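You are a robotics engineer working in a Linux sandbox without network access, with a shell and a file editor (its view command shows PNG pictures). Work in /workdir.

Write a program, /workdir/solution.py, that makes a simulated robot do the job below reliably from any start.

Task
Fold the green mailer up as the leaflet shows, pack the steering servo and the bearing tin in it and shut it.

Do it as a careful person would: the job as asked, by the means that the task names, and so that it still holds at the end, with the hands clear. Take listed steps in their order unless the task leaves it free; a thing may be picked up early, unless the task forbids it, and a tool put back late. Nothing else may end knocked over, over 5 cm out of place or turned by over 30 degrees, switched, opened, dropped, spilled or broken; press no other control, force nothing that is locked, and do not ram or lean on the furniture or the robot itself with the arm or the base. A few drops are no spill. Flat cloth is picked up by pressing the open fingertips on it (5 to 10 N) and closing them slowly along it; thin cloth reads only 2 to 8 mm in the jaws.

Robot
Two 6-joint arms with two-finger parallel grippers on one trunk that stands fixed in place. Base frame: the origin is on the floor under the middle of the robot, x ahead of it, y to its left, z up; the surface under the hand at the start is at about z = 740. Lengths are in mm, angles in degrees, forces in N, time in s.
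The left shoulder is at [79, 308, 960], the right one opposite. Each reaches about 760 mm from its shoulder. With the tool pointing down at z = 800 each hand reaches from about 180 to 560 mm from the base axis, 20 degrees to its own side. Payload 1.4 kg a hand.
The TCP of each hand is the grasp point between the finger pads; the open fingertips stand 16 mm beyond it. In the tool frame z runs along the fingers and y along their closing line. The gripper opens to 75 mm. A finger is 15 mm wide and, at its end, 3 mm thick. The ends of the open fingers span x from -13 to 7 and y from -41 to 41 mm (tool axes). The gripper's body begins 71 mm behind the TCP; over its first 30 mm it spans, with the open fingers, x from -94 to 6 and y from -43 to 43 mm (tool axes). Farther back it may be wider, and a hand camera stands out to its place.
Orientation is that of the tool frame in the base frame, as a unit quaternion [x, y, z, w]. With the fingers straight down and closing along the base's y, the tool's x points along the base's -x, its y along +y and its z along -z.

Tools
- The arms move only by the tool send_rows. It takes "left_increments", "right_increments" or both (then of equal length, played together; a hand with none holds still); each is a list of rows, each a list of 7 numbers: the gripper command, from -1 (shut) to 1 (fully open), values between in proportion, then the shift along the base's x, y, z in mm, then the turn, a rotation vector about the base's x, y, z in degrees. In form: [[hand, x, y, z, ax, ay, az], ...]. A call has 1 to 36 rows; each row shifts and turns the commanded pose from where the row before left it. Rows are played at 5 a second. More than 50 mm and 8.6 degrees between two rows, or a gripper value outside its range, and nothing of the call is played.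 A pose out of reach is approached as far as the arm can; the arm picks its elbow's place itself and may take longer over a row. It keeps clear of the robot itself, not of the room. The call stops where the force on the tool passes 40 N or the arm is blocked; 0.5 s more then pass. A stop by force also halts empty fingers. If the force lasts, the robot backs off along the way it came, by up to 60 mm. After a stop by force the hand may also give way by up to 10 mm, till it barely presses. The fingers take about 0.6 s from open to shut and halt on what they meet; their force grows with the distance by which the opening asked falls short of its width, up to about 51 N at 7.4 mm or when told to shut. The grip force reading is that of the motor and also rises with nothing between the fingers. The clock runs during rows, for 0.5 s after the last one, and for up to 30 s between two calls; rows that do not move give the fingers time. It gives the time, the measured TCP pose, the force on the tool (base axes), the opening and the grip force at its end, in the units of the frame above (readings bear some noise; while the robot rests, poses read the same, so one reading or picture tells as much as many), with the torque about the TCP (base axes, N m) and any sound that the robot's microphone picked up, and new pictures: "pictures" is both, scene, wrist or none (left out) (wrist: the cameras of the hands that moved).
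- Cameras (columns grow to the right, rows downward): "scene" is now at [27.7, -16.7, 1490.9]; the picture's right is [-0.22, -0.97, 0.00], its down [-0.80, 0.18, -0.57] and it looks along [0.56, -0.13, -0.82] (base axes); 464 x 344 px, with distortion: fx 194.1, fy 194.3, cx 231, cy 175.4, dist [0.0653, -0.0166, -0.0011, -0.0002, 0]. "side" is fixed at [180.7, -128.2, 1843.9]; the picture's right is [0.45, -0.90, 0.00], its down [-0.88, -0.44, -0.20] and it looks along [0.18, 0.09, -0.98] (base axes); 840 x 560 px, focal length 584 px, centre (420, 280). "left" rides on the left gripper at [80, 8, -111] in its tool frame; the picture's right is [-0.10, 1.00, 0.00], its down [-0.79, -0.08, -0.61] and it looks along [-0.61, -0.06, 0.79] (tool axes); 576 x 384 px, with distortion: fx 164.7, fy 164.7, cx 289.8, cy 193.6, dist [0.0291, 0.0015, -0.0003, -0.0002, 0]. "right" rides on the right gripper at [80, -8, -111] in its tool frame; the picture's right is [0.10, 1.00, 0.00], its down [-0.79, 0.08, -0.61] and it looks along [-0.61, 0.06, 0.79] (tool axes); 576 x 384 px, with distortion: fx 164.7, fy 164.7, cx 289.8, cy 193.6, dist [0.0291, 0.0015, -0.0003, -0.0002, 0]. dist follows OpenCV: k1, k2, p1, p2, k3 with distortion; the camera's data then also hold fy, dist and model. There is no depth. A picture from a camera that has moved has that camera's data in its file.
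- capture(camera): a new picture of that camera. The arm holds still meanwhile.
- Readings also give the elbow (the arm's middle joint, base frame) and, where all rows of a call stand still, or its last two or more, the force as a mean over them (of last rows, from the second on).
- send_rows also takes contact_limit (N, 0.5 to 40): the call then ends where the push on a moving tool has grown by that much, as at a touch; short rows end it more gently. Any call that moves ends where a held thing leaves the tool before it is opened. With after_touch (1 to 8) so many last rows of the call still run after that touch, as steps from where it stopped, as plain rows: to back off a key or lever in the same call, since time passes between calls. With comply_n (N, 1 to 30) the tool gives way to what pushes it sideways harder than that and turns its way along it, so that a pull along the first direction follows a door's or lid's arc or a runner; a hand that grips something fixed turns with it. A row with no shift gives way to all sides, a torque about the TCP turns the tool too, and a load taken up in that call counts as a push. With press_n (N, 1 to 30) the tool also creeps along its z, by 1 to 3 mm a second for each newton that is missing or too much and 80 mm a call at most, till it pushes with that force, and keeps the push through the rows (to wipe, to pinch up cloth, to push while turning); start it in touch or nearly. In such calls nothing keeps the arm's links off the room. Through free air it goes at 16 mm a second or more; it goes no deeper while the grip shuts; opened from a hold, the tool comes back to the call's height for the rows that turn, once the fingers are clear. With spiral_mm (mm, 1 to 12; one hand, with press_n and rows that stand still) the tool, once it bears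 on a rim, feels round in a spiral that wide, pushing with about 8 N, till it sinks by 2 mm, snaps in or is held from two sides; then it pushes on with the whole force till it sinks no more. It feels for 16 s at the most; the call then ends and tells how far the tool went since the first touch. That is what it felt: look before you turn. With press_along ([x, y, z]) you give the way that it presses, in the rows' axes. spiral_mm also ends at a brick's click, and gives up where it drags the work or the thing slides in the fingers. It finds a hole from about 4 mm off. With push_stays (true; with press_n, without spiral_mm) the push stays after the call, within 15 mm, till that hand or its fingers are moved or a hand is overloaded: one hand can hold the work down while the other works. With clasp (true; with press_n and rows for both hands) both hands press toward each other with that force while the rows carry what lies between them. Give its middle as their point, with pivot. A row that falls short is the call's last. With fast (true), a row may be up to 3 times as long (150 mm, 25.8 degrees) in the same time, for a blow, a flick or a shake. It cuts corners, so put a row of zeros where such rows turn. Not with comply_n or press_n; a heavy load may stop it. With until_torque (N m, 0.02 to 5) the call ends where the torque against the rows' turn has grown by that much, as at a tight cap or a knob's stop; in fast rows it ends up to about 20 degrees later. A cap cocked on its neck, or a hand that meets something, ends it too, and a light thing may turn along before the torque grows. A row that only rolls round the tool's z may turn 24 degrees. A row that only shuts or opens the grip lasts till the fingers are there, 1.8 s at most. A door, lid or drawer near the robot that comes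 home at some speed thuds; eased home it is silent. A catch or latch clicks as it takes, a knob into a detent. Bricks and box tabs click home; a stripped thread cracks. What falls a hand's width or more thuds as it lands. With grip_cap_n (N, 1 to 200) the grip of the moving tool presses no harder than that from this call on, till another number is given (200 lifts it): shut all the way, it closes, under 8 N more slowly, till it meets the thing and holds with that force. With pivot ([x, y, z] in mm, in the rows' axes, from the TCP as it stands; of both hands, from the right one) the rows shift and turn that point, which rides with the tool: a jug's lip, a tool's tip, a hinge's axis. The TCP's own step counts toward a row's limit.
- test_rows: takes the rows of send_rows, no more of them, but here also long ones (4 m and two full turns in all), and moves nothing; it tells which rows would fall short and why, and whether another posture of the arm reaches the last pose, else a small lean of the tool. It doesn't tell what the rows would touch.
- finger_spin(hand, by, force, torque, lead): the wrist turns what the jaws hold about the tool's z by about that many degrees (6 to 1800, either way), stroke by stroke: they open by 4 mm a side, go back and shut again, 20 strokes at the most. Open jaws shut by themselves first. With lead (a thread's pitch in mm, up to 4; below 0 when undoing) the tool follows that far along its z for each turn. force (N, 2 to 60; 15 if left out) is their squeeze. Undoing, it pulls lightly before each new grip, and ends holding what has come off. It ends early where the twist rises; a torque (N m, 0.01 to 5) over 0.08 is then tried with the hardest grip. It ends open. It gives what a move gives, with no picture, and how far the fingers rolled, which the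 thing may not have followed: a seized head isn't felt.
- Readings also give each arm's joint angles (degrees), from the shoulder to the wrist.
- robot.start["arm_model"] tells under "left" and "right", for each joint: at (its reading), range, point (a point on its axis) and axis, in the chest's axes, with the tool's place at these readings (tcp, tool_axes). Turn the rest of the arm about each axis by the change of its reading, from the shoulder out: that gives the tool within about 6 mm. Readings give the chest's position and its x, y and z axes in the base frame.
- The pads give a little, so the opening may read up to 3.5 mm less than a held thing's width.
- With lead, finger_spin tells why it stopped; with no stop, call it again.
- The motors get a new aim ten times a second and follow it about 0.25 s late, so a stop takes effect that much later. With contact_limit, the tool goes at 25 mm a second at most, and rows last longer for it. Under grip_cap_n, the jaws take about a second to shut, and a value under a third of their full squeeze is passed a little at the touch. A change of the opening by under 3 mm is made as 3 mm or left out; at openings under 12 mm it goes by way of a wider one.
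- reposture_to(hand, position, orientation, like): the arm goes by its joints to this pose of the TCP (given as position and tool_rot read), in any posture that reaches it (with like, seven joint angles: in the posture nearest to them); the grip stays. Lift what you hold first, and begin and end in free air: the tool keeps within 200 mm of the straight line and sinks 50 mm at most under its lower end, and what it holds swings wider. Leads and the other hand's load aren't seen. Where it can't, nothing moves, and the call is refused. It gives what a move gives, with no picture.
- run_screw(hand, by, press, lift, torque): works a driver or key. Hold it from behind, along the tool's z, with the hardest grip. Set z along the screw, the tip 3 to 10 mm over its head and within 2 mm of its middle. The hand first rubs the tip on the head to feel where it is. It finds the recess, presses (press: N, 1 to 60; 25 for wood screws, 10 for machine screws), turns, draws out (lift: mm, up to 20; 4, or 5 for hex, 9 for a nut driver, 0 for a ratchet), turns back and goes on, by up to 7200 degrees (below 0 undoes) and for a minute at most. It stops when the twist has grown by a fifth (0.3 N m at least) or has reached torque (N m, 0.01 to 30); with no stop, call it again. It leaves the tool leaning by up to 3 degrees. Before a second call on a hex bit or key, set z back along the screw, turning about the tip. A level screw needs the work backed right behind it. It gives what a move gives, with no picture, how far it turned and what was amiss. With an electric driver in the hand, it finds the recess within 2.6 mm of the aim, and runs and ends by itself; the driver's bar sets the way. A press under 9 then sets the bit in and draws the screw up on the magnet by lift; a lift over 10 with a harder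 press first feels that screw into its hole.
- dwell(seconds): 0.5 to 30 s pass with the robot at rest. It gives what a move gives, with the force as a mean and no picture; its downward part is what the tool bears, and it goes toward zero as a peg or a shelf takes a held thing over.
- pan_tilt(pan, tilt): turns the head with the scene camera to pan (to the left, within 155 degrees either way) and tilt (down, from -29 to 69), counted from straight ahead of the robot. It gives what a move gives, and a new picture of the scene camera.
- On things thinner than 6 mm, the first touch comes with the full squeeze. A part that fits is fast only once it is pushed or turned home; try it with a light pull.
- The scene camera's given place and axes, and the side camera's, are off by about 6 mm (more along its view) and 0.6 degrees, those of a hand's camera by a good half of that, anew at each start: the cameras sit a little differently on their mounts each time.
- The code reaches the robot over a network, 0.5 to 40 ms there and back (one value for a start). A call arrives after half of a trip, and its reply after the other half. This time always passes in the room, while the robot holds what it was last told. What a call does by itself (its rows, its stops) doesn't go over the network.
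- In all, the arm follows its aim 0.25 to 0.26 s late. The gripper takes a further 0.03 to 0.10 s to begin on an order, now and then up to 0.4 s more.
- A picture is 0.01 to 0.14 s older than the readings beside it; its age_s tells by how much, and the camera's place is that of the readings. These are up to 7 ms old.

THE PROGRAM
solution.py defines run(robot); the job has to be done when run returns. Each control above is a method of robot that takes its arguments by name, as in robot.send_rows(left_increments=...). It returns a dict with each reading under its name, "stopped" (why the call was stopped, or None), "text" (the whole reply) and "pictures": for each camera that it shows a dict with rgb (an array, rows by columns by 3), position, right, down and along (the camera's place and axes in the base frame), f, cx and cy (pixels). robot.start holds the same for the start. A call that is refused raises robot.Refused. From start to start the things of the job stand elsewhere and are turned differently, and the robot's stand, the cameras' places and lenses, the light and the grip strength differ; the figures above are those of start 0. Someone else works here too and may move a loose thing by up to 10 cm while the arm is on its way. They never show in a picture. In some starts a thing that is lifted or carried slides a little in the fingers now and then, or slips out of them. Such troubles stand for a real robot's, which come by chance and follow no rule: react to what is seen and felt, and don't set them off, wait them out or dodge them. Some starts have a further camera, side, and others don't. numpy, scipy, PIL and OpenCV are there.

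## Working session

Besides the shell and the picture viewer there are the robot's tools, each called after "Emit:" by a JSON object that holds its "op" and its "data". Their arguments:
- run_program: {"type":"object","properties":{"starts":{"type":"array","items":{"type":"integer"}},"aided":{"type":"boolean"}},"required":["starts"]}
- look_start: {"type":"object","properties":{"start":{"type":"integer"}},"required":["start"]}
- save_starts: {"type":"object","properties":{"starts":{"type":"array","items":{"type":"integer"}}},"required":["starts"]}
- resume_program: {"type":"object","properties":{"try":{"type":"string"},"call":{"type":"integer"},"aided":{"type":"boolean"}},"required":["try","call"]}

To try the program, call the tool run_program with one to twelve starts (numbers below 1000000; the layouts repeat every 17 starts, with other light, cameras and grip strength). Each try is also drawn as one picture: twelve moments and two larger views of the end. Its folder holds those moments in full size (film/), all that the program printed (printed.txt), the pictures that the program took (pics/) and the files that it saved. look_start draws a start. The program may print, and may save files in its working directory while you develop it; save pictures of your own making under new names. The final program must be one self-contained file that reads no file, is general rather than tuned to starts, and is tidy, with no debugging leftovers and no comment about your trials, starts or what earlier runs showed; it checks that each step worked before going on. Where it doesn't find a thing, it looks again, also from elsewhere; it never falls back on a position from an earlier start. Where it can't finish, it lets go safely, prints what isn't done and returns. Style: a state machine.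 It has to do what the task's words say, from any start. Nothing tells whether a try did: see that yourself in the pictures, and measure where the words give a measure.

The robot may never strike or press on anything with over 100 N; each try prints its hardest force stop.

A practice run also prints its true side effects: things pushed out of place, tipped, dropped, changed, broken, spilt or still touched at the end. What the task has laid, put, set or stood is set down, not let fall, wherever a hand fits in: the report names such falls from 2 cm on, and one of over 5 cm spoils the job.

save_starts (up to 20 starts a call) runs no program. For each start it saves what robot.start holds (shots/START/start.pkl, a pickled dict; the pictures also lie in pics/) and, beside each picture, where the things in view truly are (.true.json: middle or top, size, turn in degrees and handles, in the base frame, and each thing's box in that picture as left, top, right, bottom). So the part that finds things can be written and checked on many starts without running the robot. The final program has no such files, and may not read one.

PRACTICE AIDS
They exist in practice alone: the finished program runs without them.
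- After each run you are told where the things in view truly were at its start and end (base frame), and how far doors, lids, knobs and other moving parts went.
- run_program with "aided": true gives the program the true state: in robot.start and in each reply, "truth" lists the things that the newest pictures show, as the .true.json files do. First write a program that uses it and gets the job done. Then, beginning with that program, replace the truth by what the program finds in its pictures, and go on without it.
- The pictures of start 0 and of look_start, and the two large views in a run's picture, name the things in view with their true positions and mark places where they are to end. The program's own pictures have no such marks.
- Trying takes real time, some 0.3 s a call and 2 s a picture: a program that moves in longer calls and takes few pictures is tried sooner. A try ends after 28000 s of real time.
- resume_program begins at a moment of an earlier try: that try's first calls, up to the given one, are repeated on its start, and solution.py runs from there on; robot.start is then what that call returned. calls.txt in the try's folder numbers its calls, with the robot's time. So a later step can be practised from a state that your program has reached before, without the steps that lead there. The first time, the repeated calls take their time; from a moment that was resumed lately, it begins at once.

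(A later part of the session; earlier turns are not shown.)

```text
truly, at the start (base frame, mm): green mailer middle [246.0, -22.0, 741.0], turned -122.0 degrees; steering servo middle [349.0, 315.0, 750.0], turned -114.0 degrees; green mailer inside top [249.0, -24.0, 743.0], turned -122.0 degrees; bearing tin middle [337.0, -327.0, 748.0], turned -58.0 degrees; green mailer right back ear middle [256.0, -160.0, 741.0], turned to 0.0 degrees (shut 90.0, open 0.0); green mailer right lid wing middle [332.0, -196.0, 741.0], turned to 0.0 degrees (shut 90.0, open 0.0); green mailer back wall middle [317.0, -66.0, 741.0], turned to -0.0 degrees (shut 90.0, open 0.0); green mailer lid middle [386.0, -110.0, 741.0], turned to -0.0 degrees (shut 90.0, open 0.0); green mailer right outer wall middle [182.0, -124.0, 741.0], turned to -0.0 degrees (shut 90.0, open 0.0); green mailer tuck flap middle [452.0, -152.0, 741.0], turned to -0.0 degrees (shut 90.0, open 0.0); green mailer right wall top middle [164.0, -151.0, 741.0], turned to 0.0 degrees (shut 90.0, open 0.0); green mailer right inner wall middle [147.0, -179.0, 741.0], turned to 0.0 degrees (shut 90.0, open 0.0); green mailer left lid wing middle [440.0, -25.0, 741.0], turned to 0.0 degrees (shut 90.0, open 0.0); green mailer left back ear middle [375.0, 28.0, 741.0], turned to 0.0 degrees (shut 90.0, open 0.0); green mailer left front ear middle [236.0, 116.0, 741.0], turned to -0.0 degrees (shut 90.0, open 0.0); green mailer left outer wall middle [310.0, 80.0, 741.0], turned to -0.0 degrees (shut 90.0, open 0.0)
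truly, at the end (base frame, mm): green mailer middle [400.0, 2.0, 741.0], turned -100.0 degrees; steering servo middle [413.0, 30.0, 753.0], turned 171.0 degrees; green mailer inside top [403.0, 2.0, 743.0], turned -100.0 degrees; bearing tin middle [395.0, -28.0, 751.0], turned -117.0 degrees; green mailer right wall top middle [385.0, -84.0, 801.0], turned to 80.9 degrees (shut 90.0, open 0.0); green mailer left front ear middle [384.0, 94.0, 770.0], turned to 89.5 degrees (shut 90.0, open 0.0); green mailer left wall top middle [414.0, 89.0, 801.0], turned to 85.3 degrees (shut 90.0, open 0.0); orange phase lead middle [604.0, -459.0, 750.0]; blue phase lead middle [604.0, 417.0, 750.0]; green mailer right outer wall middle [384.0, -87.0, 771.0], turned to 89.6 degrees (shut 90.0, open 0.0); yellow phase lead middle [603.0, 507.0, 750.0]; green mailer right inner wall middle [385.0, -80.0, 773.0], turned to 98.3 degrees (shut 90.0, open 0.0); green mailer left outer wall middle [415.0, 92.0, 771.0], turned to 89.5 degrees (shut 90.0, open 0.0); green mailer right lid wing middle [387.0, -75.0, 777.0], turned to 92.7 degrees (shut 90.0, open 0.0); green mailer right back ear middle [414.0, -89.0, 769.0], turned to 89.5 degrees (shut 90.0, open 0.0); green mailer left inner wall middle [414.0, 85.0, 772.0], turned to 93.9 degrees (shut 90.0, open 0.0)
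truly, parts that move: green mailer right back ear turns from 90 (shut) to 0 (open) degrees: 0 at the start, -10.6 to 141.5 on the way, 89.5 at the end; green mailer right lid wing turns from 90 (shut) to 0 (open) degrees: 0 at the start, 0 to 158.3 on the way, 92.7 at the end; green mailer back wall turns from 90 (shut) to 0 (open) degrees: -0 at the start, -0 to 91.3 on the way, 91.2 at the end; green mailer lid turns from 90 (shut) to 0 (open) degrees: -0 at the start, -6.2 to 91.4 on the way, 91.4 at the end; green mailer right outer wall turns from 90 (shut) to 0 (open) degrees: -0 at the start, -0.1 to 90.4 on the way, 89.6 at the end; green mailer tuck flap turns from 90 (shut) to 0 (open) degrees: -0 at the start, -1.3 to 125.1 on the way, 88.2 at the end; green mailer right wall top turns from 90 (shut) to 0 (open) degrees: 0 at the start, -2.5 to 90.6 on the way, 80.9 at the end; green mailer right inner wall turns from 90 (shut) to 0 (open) degrees: 0 at the start, -0.8 to 112.2 on the way, 98.3 at the end
The mailer is folded, packed and shut.

start 9010: the program ran to its end; ended at 1183 s after 557 calls; force stops 1, the hardest at 40 N; side effects: none; picture: runs/160_start9010/film.png
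truly, at the start (base frame, mm): green mailer middle [383.0, -140.0, 741.0], turned -120.0 degrees; steering servo middle [473.0, 240.0, 750.0], turned -125.0 degrees; green mailer inside top [386.0, -142.0, 743.0], turned -120.0 degrees; bearing tin middle [466.0, -376.0, 748.0], turned -86.0 degrees; green mailer right inner wall middle [290.0, -301.0, 741.0], turned to 0.0 degrees (shut 90.0, open 0.0); green mailer right wall top middle [306.0, -273.0, 741.0], turned to 0.0 degrees (shut 90.0, open 0.0); green mailer right outer wall middle [323.0, -244.0, 741.0], turned to -0.0 degrees (shut 90.0, open 0.0); green mailer right back ear middle [399.0, -277.0, 741.0], turned to 0.0 degrees (shut 90.0, open 0.0); yellow phase lead middle [703.0, 457.0, 750.0]; blue phase lead middle [704.0, 367.0, 750.0]; green mailer right front ear middle [256.0, -195.0, 741.0], turned to -0.0 degrees (shut 90.0, open 0.0); green mailer right lid wing middle [476.0, -310.0, 741.0], turned to 0.0 degrees (shut 90.0, open 0.0); first lead board middle [728.0, 412.0, 743.0], turned -90.0 degrees
truly, at the end (base frame, mm): green mailer middle [393.0, 16.0, 741.0], turned -102.0 degrees; steering servo middle [402.0, 41.0, 753.0], turned 169.0 degrees; green mailer inside top [397.0, 15.0, 743.0], turned -102.0 degrees; bearing tin middle [389.0, -13.0, 751.0], turned -160.0 degrees; green mailer left front ear middle [382.0, 108.0, 770.0], turned to 89.5 degrees (shut 90.0, open 0.0); green mailer left wall top middle [412.0, 102.0, 801.0], turned to 85.1 degrees (shut 90.0, open 0.0); green mailer left outer wall middle [413.0, 105.0, 771.0], turned to 89.5 degrees (shut 90.0, open 0.0); green mailer right wall top middle [375.0, -70.0, 801.0], turned to 80.9 degrees (shut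 90.0, open 0.0); green mailer left inner wall middle [411.0, 98.0, 772.0], turned to 94.2 degrees (shut 90.0, open 0.0); green mailer left lid wing middle [411.0, 91.0, 777.0], turned to 96.2 degrees (shut 90.0, open 0.0); green mailer right outer wall middle [374.0, -73.0, 771.0], turned to 89.6 degrees (shut 90.0, open 0.0); green mailer right front ear middle [345.0, -63.0, 770.0], turned to 89.5 degrees (shut 90.0, open 0.0); green mailer right inner wall middle [376.0, -66.0, 773.0], turned to 98.3 degrees (shut 90.0, open 0.0); green mailer right back ear middle [404.0, -76.0, 769.0], turned to 89.5 degrees (shut 90.0, open 0.0); green mailer right lid wing middle [378.0, -61.0, 777.0], turned to 92.9 degrees (shut 90.0, open 0.0); green mailer left back ear middle [441.0, 95.0, 769.0], turned to 89.5 degrees (shut 90.0, open 0.0)
truly, parts that move: green mailer right inner wall turns from 90 (shut) to 0 (open) degrees: 0 at the start, 0 to 112.2 on the way, 98.3 at the end; green mailer right wall top turns from 90 (shut) to 0 (open) degrees: 0 at the start, -28.2 to 85.6 on the way, 80.9 at the end; green mailer right outer wall turns from 90 (shut) to 0 (open) degrees: -0 at the start, -1.6 to 90.4 on the way, 89.6 at the end; green mailer right back ear turns from 90 (shut) to 0 (open) degrees: 0 at the start, -10.2 to 138.2 on the way, 89.5 at the end; green mailer right front ear turns from 90 (shut) to 0 (open) degrees: -0 at the start, -15.3 to 144.2 on the way, 89.5 at the end; green mailer right lid wing turns from 90 (shut) to 0 (open) degrees: 0 at the start, 0 to 157.3 on the way, 92.9 at the end; green mailer back wall turns from 90 (shut) to 0 (open) degrees: -0 at the start, -0 to 91.3 on the way, 91.2 at the end; green mailer front wall turns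 from 90 (shut) to 0 (open) degrees: 0 at the start, 0 to 142.1 on the way, 89.2 at the end
raise_back: stopped in row 7 (right hand): the force on the tool passed its limit at 40 N (the readings are from after the stop); the commanded pose is now the measured one
The mailer is folded, packed and shut.

start 9011: the program ran to its end; ended at 1180 s after 530 calls; force stops 0; side effects: none; picture: runs/160_start9011/film.png
truly, at the start (base frame, mm): green mailer middle [347.0, -81.0, 741.0], turned -75.0 degrees; steering servo middle [400.0, 230.0, 750.0], turned -81.0 degrees; green mailer inside top [351.0, -80.0, 743.0], turned -75.0 degrees; bearing tin middle [402.0, -412.0, 748.0], turned -112.0 degrees; green mailer left outer wall middle [317.0, 36.0, 741.0], turned to -0.0 degrees (shut 90.0, open 0.0); green mailer left wall top middle [309.0, 68.0, 741.0], turned to 0.0 degrees (shut 90.0, open 0.0); green mailer left front ear middle [240.0, 6.0, 741.0], turned to -0.0 degrees (shut 90.0, open 0.0); green mailer left inner wall middle [301.0, 99.0, 741.0], turned to 0.0 degrees (shut 90.0, open 0.0); green mailer left back ear middle [399.0, 47.0, 741.0], turned to 0.0 degrees (shut 90.0, open 0.0); green mailer front wall middle [267.0, -102.0, 741.0], turned to 0.0 degrees (shut 90.0, open 0.0); green mailer right inner wall middle [394.0, -260.0, 741.0], turned to 0.0 degrees (shut 90.0, open 0.0); green mailer right wall top middle [386.0, -229.0, 741.0], turned to 0.0 degrees (shut 90.0, open 0.0); green mailer right front ear middle [296.0, -209.0, 741.0], turned to -0.0 degrees (shut 90.0, open 0.0); green mailer right outer wall middle [377.0, -197.0, 741.0], turned to -0.0 degrees (shut 90.0, open 0.0); green mailer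 back wall middle [428.0, -60.0, 741.0], turned to -0.0 degrees (shut 90.0, open 0.0); green mailer right back ear middle [455.0, -168.0, 741.0], turned to 0.0 degrees (shut 90.0, open 0.0)
truly, at the end (base frame, mm): green mailer middle [391.0, -2.0, 741.0], turned -101.0 degrees; steering servo middle [401.0, 27.0, 753.0], turned -5.0 degrees; green mailer inside top [395.0, -2.0, 743.0], turned -101.0 degrees; bearing tin middle [390.0, -31.0, 751.0], turned -125.0 degrees; green mailer right wall top middle [375.0, -88.0, 801.0], turned to 78.8 degrees (shut 90.0, open 0.0); green mailer right front ear middle [345.0, -82.0, 770.0], turned to 89.5 degrees (shut 90.0, open 0.0); green mailer right outer wall middle [374.0, -91.0, 771.0], turned to 89.6 degrees (shut 90.0, open 0.0); green mailer left front ear middle [377.0, 90.0, 770.0], turned to 89.5 degrees (shut 90.0, open 0.0); green mailer left wall top middle [407.0, 84.0, 801.0], turned to 84.4 degrees (shut 90.0, open 0.0); green mailer right inner wall middle [376.0, -84.0, 773.0], turned to 100.4 degrees (shut 90.0, open 0.0); green mailer right lid wing middle [378.0, -79.0, 777.0], turned to 92.7 degrees (shut 90.0, open 0.0); green mailer right back ear middle [404.0, -93.0, 769.0], turned to 89.5 degrees (shut 90.0, open 0.0); green mailer left outer wall middle [408.0, 88.0, 771.0], turned to 89.6 degrees (shut 90.0, open 0.0); green mailer left inner wall middle [407.0, 81.0, 772.0], turned to 94.9 degrees (shut 90.0, open 0.0); green mailer left lid wing middle [406.0, 74.0, 777.0], turned to 95.6 degrees (shut 90.0, open 0.0)
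truly, parts that move: green mailer left outer wall turns from 90 (shut) to 0 (open) degrees: -0 at the start, -0.1 to 90.4 on the way, 89.6 at the end; green mailer left wall top turns from 90 (shut) to 0 (open) degrees: 0 at the start, -2.8 to 98.8 on the way, 84.4 at the end; green mailer left front ear turns from 90 (shut) to 0 (open) degrees: -0 at the start, -12.3 to 144.6 on the way, 89.5 at the end; green mailer left inner wall turns from 90 (shut) to 0 (open) degrees: 0 at the start, -0.9 to 110.7 on the way, 94.9 at the end; green mailer left back ear turns from 90 (shut) to 0 (open) degrees: 0 at the start, -1 to 137.3 on the way, 89.5 at the end; green mailer front wall turns from 90 (shut) to 0 (open) degrees: 0 at the start, 0 to 140.8 on the way, 89.3 at the end; green mailer right inner wall turns from 90 (shut) to 0 (open) degrees: 0 at the start, 0 to 112.2 on the way, 100.4 at the end; green mailer right wall top turns from 90 (shut) to 0 (open) degrees: 0 at the start, 0 to 83.5 on the way, 78.8 at the end
The mailer is folded, packed and shut.

start 9012: the program ran to its end; ended at 1225 s after 572 calls; force stops 0; side effects: none; picture: runs/160_start9012/film.png
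truly, at the start (base frame, mm): green mailer middle [443.0, 142.0, 741.0], turned -102.0 degrees; steering servo middle [431.0, 402.0, 750.0], turned -120.0 degrees; green mailer inside top [447.0, 141.0, 743.0], turned -102.0 degrees; bearing tin middle [463.0, -229.0, 748.0], turned -66.0 degrees; green mailer left front ear middle [385.0, 268.0, 741.0], turned to -0.0 degrees (shut 90.0, open 0.0); green mailer left inner wall middle [481.0, 324.0, 741.0], turned to 0.0 degrees (shut 90.0, open 0.0); green mailer left wall top middle [474.0, 292.0, 741.0], turned to 0.0 degrees (shut 90.0, open 0.0); green mailer left outer wall middle [467.0, 260.0, 741.0], turned to -0.0 degrees (shut 90.0, open 0.0); green mailer right inner wall middle [405.0, -40.0, 741.0], turned to 0.0 degrees (shut 90.0, open 0.0)
truly, at the end (base frame, mm): green mailer middle [392.0, 4.0, 741.0], turned -99.0 degrees; steering servo middle [402.0, 30.0, 753.0], turned 173.0 degrees; green mailer inside top [396.0, 4.0, 743.0], turned -99.0 degrees; bearing tin middle [389.0, -26.0, 751.0], turned -78.0 degrees; green mailer right wall top middle [378.0, -82.0, 801.0], turned to 83.6 degrees (shut 90.0, open 0.0); green mailer left front ear middle [376.0, 96.0, 770.0], turned to 89.5 degrees (shut 90.0, open 0.0); green mailer left wall top middle [406.0, 91.0, 801.0], turned to 84.9 degrees (shut 90.0, open 0.0); green mailer right front ear middle [348.0, -77.0, 770.0], turned to 89.5 degrees (shut 90.0, open 0.0); green mailer right outer wall middle [377.0, -86.0, 771.0], turned to 89.6 degrees (shut 90.0, open 0.0); green mailer left outer wall middle [406.0, 94.0, 771.0], turned to 89.5 degrees (shut 90.0, open 0.0); green mailer right inner wall middle [379.0, -79.0, 772.0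], turned to 95.7 degrees (shut 90.0, open 0.0); green mailer right lid wing middle [380.0, -74.0, 777.0], turned to 91.7 degrees (shut 90.0, open 0.0); green mailer left inner wall middle [405.0, 87.0, 772.0], turned to 94.4 degrees (shut 90.0, open 0.0); green mailer right back ear middle [407.0, -87.0, 769.0], turned to 89.5 degrees (shut 90.0, open 0.0); green mailer left lid wing middle [405.0, 81.0, 777.0], turned to 95.5 degrees (shut 90.0, open 0.0)
truly, parts that move: green mailer left front ear turns from 90 (shut) to 0 (open) degrees: -0 at the start, -20.4 to 146.7 on the way, 89.5 at the end; green mailer left inner wall turns from 90 (shut) to 0 (open) degrees: 0 at the start, 0 to 109.7 on the way, 94.4 at the end; green mailer left wall top turns from 90 (shut) to 0 (open) degrees: 0 at the start, 0 to 98.9 on the way, 84.9 at the end; green mailer left outer wall turns from 90 (shut) to 0 (open) degrees: -0 at the start, -0 to 90.4 on the way, 89.5 at the end; green mailer right inner wall turns from 90 (shut) to 0 (open) degrees: 0 at the start, -0.5 to 110.5 on the way, 95.7 at the end; green mailer front wall turns from 90 (shut) to 0 (open) degrees: 0 at the start, 0 to 143.7 on the way, 89.2 at the end; green mailer left back ear turns from 90 (shut) to 0 (open) degrees: 0 at the start, -0.9 to 139.6 on the way, 89.5 at the end; green mailer right front ear turns from 90 (shut) to 0 (open) degrees: -0 at the start, -20.4 to 142.8 on the way, 89.5 at the end
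The mailer is folded, packed and shut.
```

```bash
cd /workdir
ls runs/160_start9001/film; python3 - <<'E'
import cv2,glob,numpy as np
print(cv2.imread('/workdir/runs/160_start9001/film.png').shape)
ims=[]
for s in range(9001,9013):
    fs=sorted(glob.glob(f'/workdir/runs/160_start{s}/pics/*.png'),key=lambda f:int(f.split('/')[-1].split('_')[0]))
    row=[]
    for cam,box in (('scene',(150,110,320,240)),('left',(150,60,430,274)),):
        f=[x for x in fs if cam in x.split('/')[-1]][-1]; im=cv2.imread(f)[box[1]:box[3],box[0]:box[2]]
        row.append(cv2.resize(im,(260,200),interpolation=cv2.INTER_CUBIC))
    im=np.hstack(row); im=(255*(im/255)**.8).astype('uint8'); cv2.putText(im,str(s),(4,18),0,.6,(0,0,255),2); ims.append(im)
cv2.imwrite('/workdir/tmp/ends160.png',np.vstack([np.hstack(ims[i:i+3]) for i in range(0,12,3)]))
E
grep -n "isn't in the jaws" -B14 src/j_pack.py | head -60
```

```text
00_0s.png
01_43s.png
02_92s.png
03_180s.png
04_266s.png
05_416s.png
06_530s.png
07_654s.png
08_732s.png
09_879s.png
10_1006s.png
11_1130s.png
(1000, 1280, 3)
53-                break
54-        else:
55-            raise Trouble(f"the {thing.name} doesn't lie still")
56-        self.go(hand, Way(grasp.tip + 24 * EZ, grasp.tool, rows=3), Way(grasp.tip, rows=4), Way(rows=1))
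57-        self.held = hand, thing, grasp
58-        self.carry(Way(opening=0, rows=2), Way(rows=5), grip_cap_n=20)
59-        return hand
60-
61-    def carry(self, *ways, **options):
62-        """Moves the hand that holds a thing and checks that it still does."""
63-        hand, thing, _ = self.held
64-        self.go(hand, *ways, **options)
65-        if not thing.narrowest < hand.width < 62:
66-            self.held, thing.place = None, None
67:            raise Trouble(f"the {thing.name} isn't in the jaws")
```

View /workdir/tmp/ends160.png

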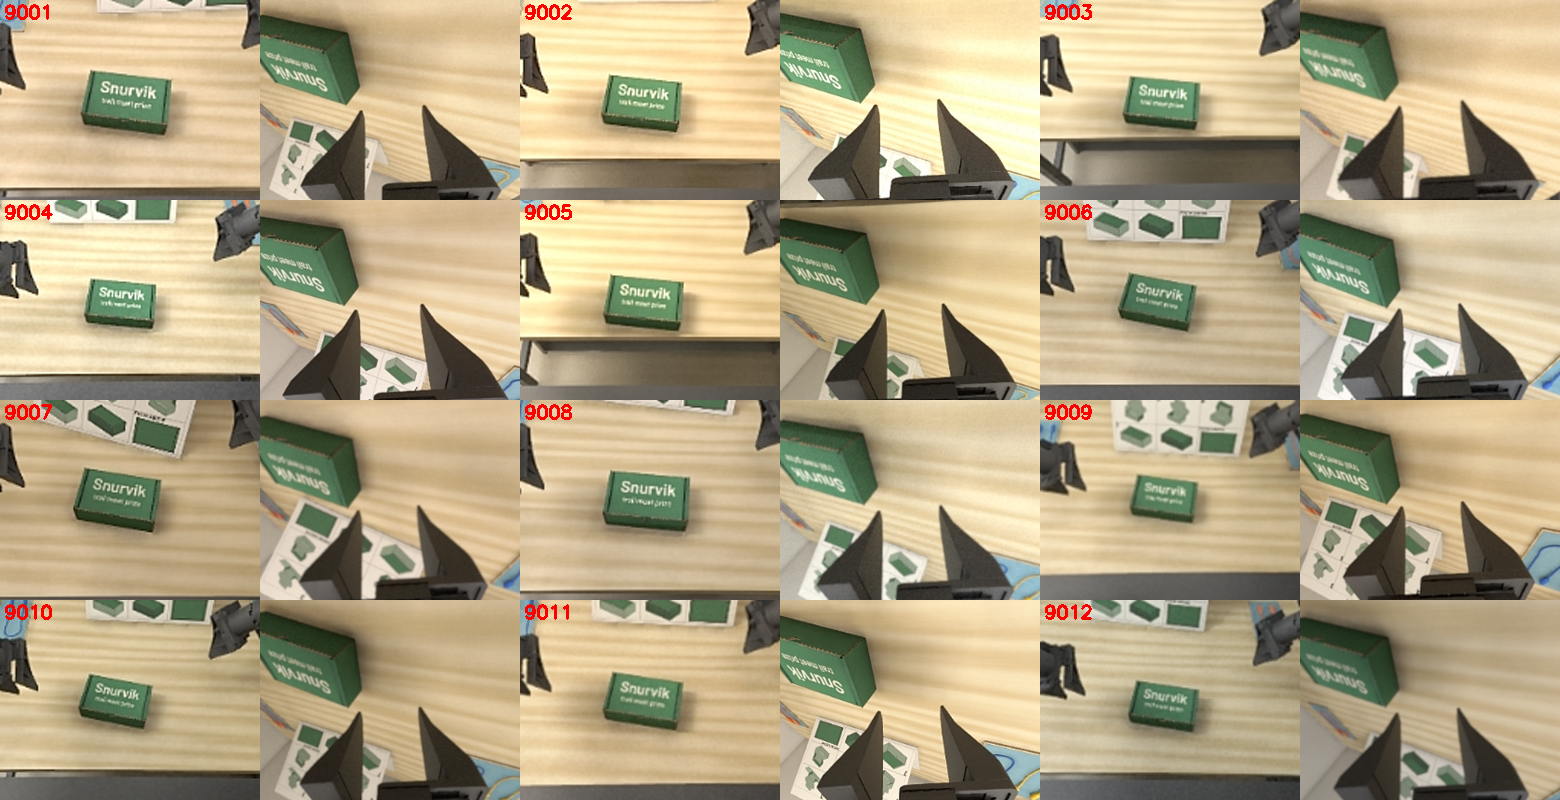

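View /workdir/runs/160_start9008/film.png

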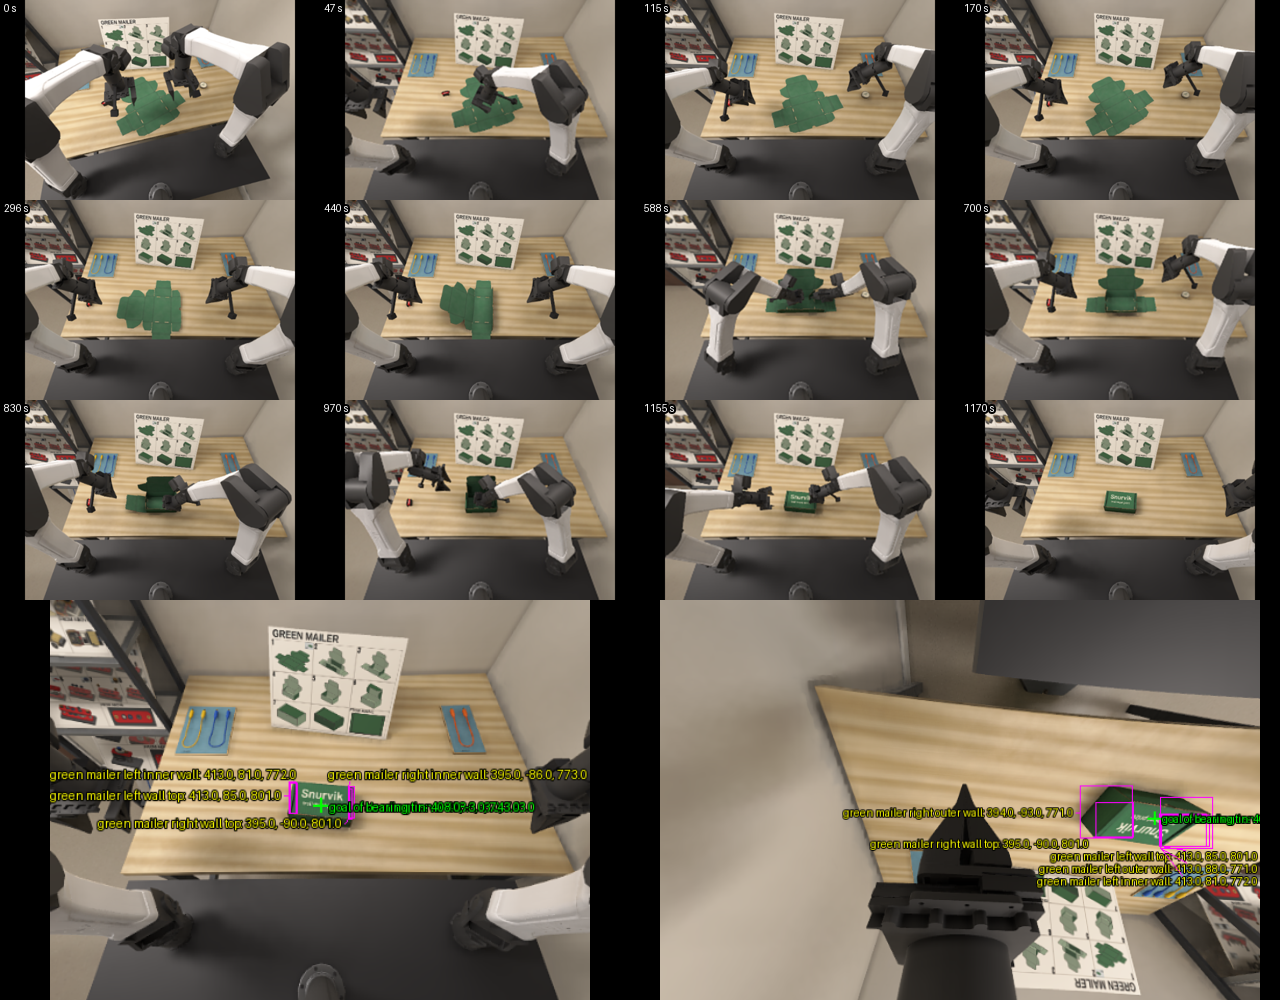

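```bash
cd /workdir && cmp solution.py old/final_160.py && echo same && python -m py_compile solution.py && echo compiles && wc -l solution.py && grep -nE "open\(|truth|pickle|imread|imwrite|np\.load|np\.save" solution.py | head; for d in runs/160_start90*; do echo "== $d"; grep -iE "isn't|not |again|stop|fail|done" $d/printed.txt | head -6; done
```

```text
same
compiles
2209 solution.py
== runs/160_start9001
== runs/160_start9002
pack: the steering servo isn't in the jaws
== runs/160_start9003
== runs/160_start9004
== runs/160_start9005
== runs/160_start9006
clear: the bearing tin isn't in the jaws
make_side: the front wall isn't in the jaws
== runs/160_start9007
== runs/160_start9008
== runs/160_start9009
== runs/160_start9010
raise_back: stopped in row 7 (right hand): the force on the tool passed its limit at 40 N (the readings are from after the stop); the commanded pose is now the measured one
== runs/160_start9011
== runs/160_start9012
```

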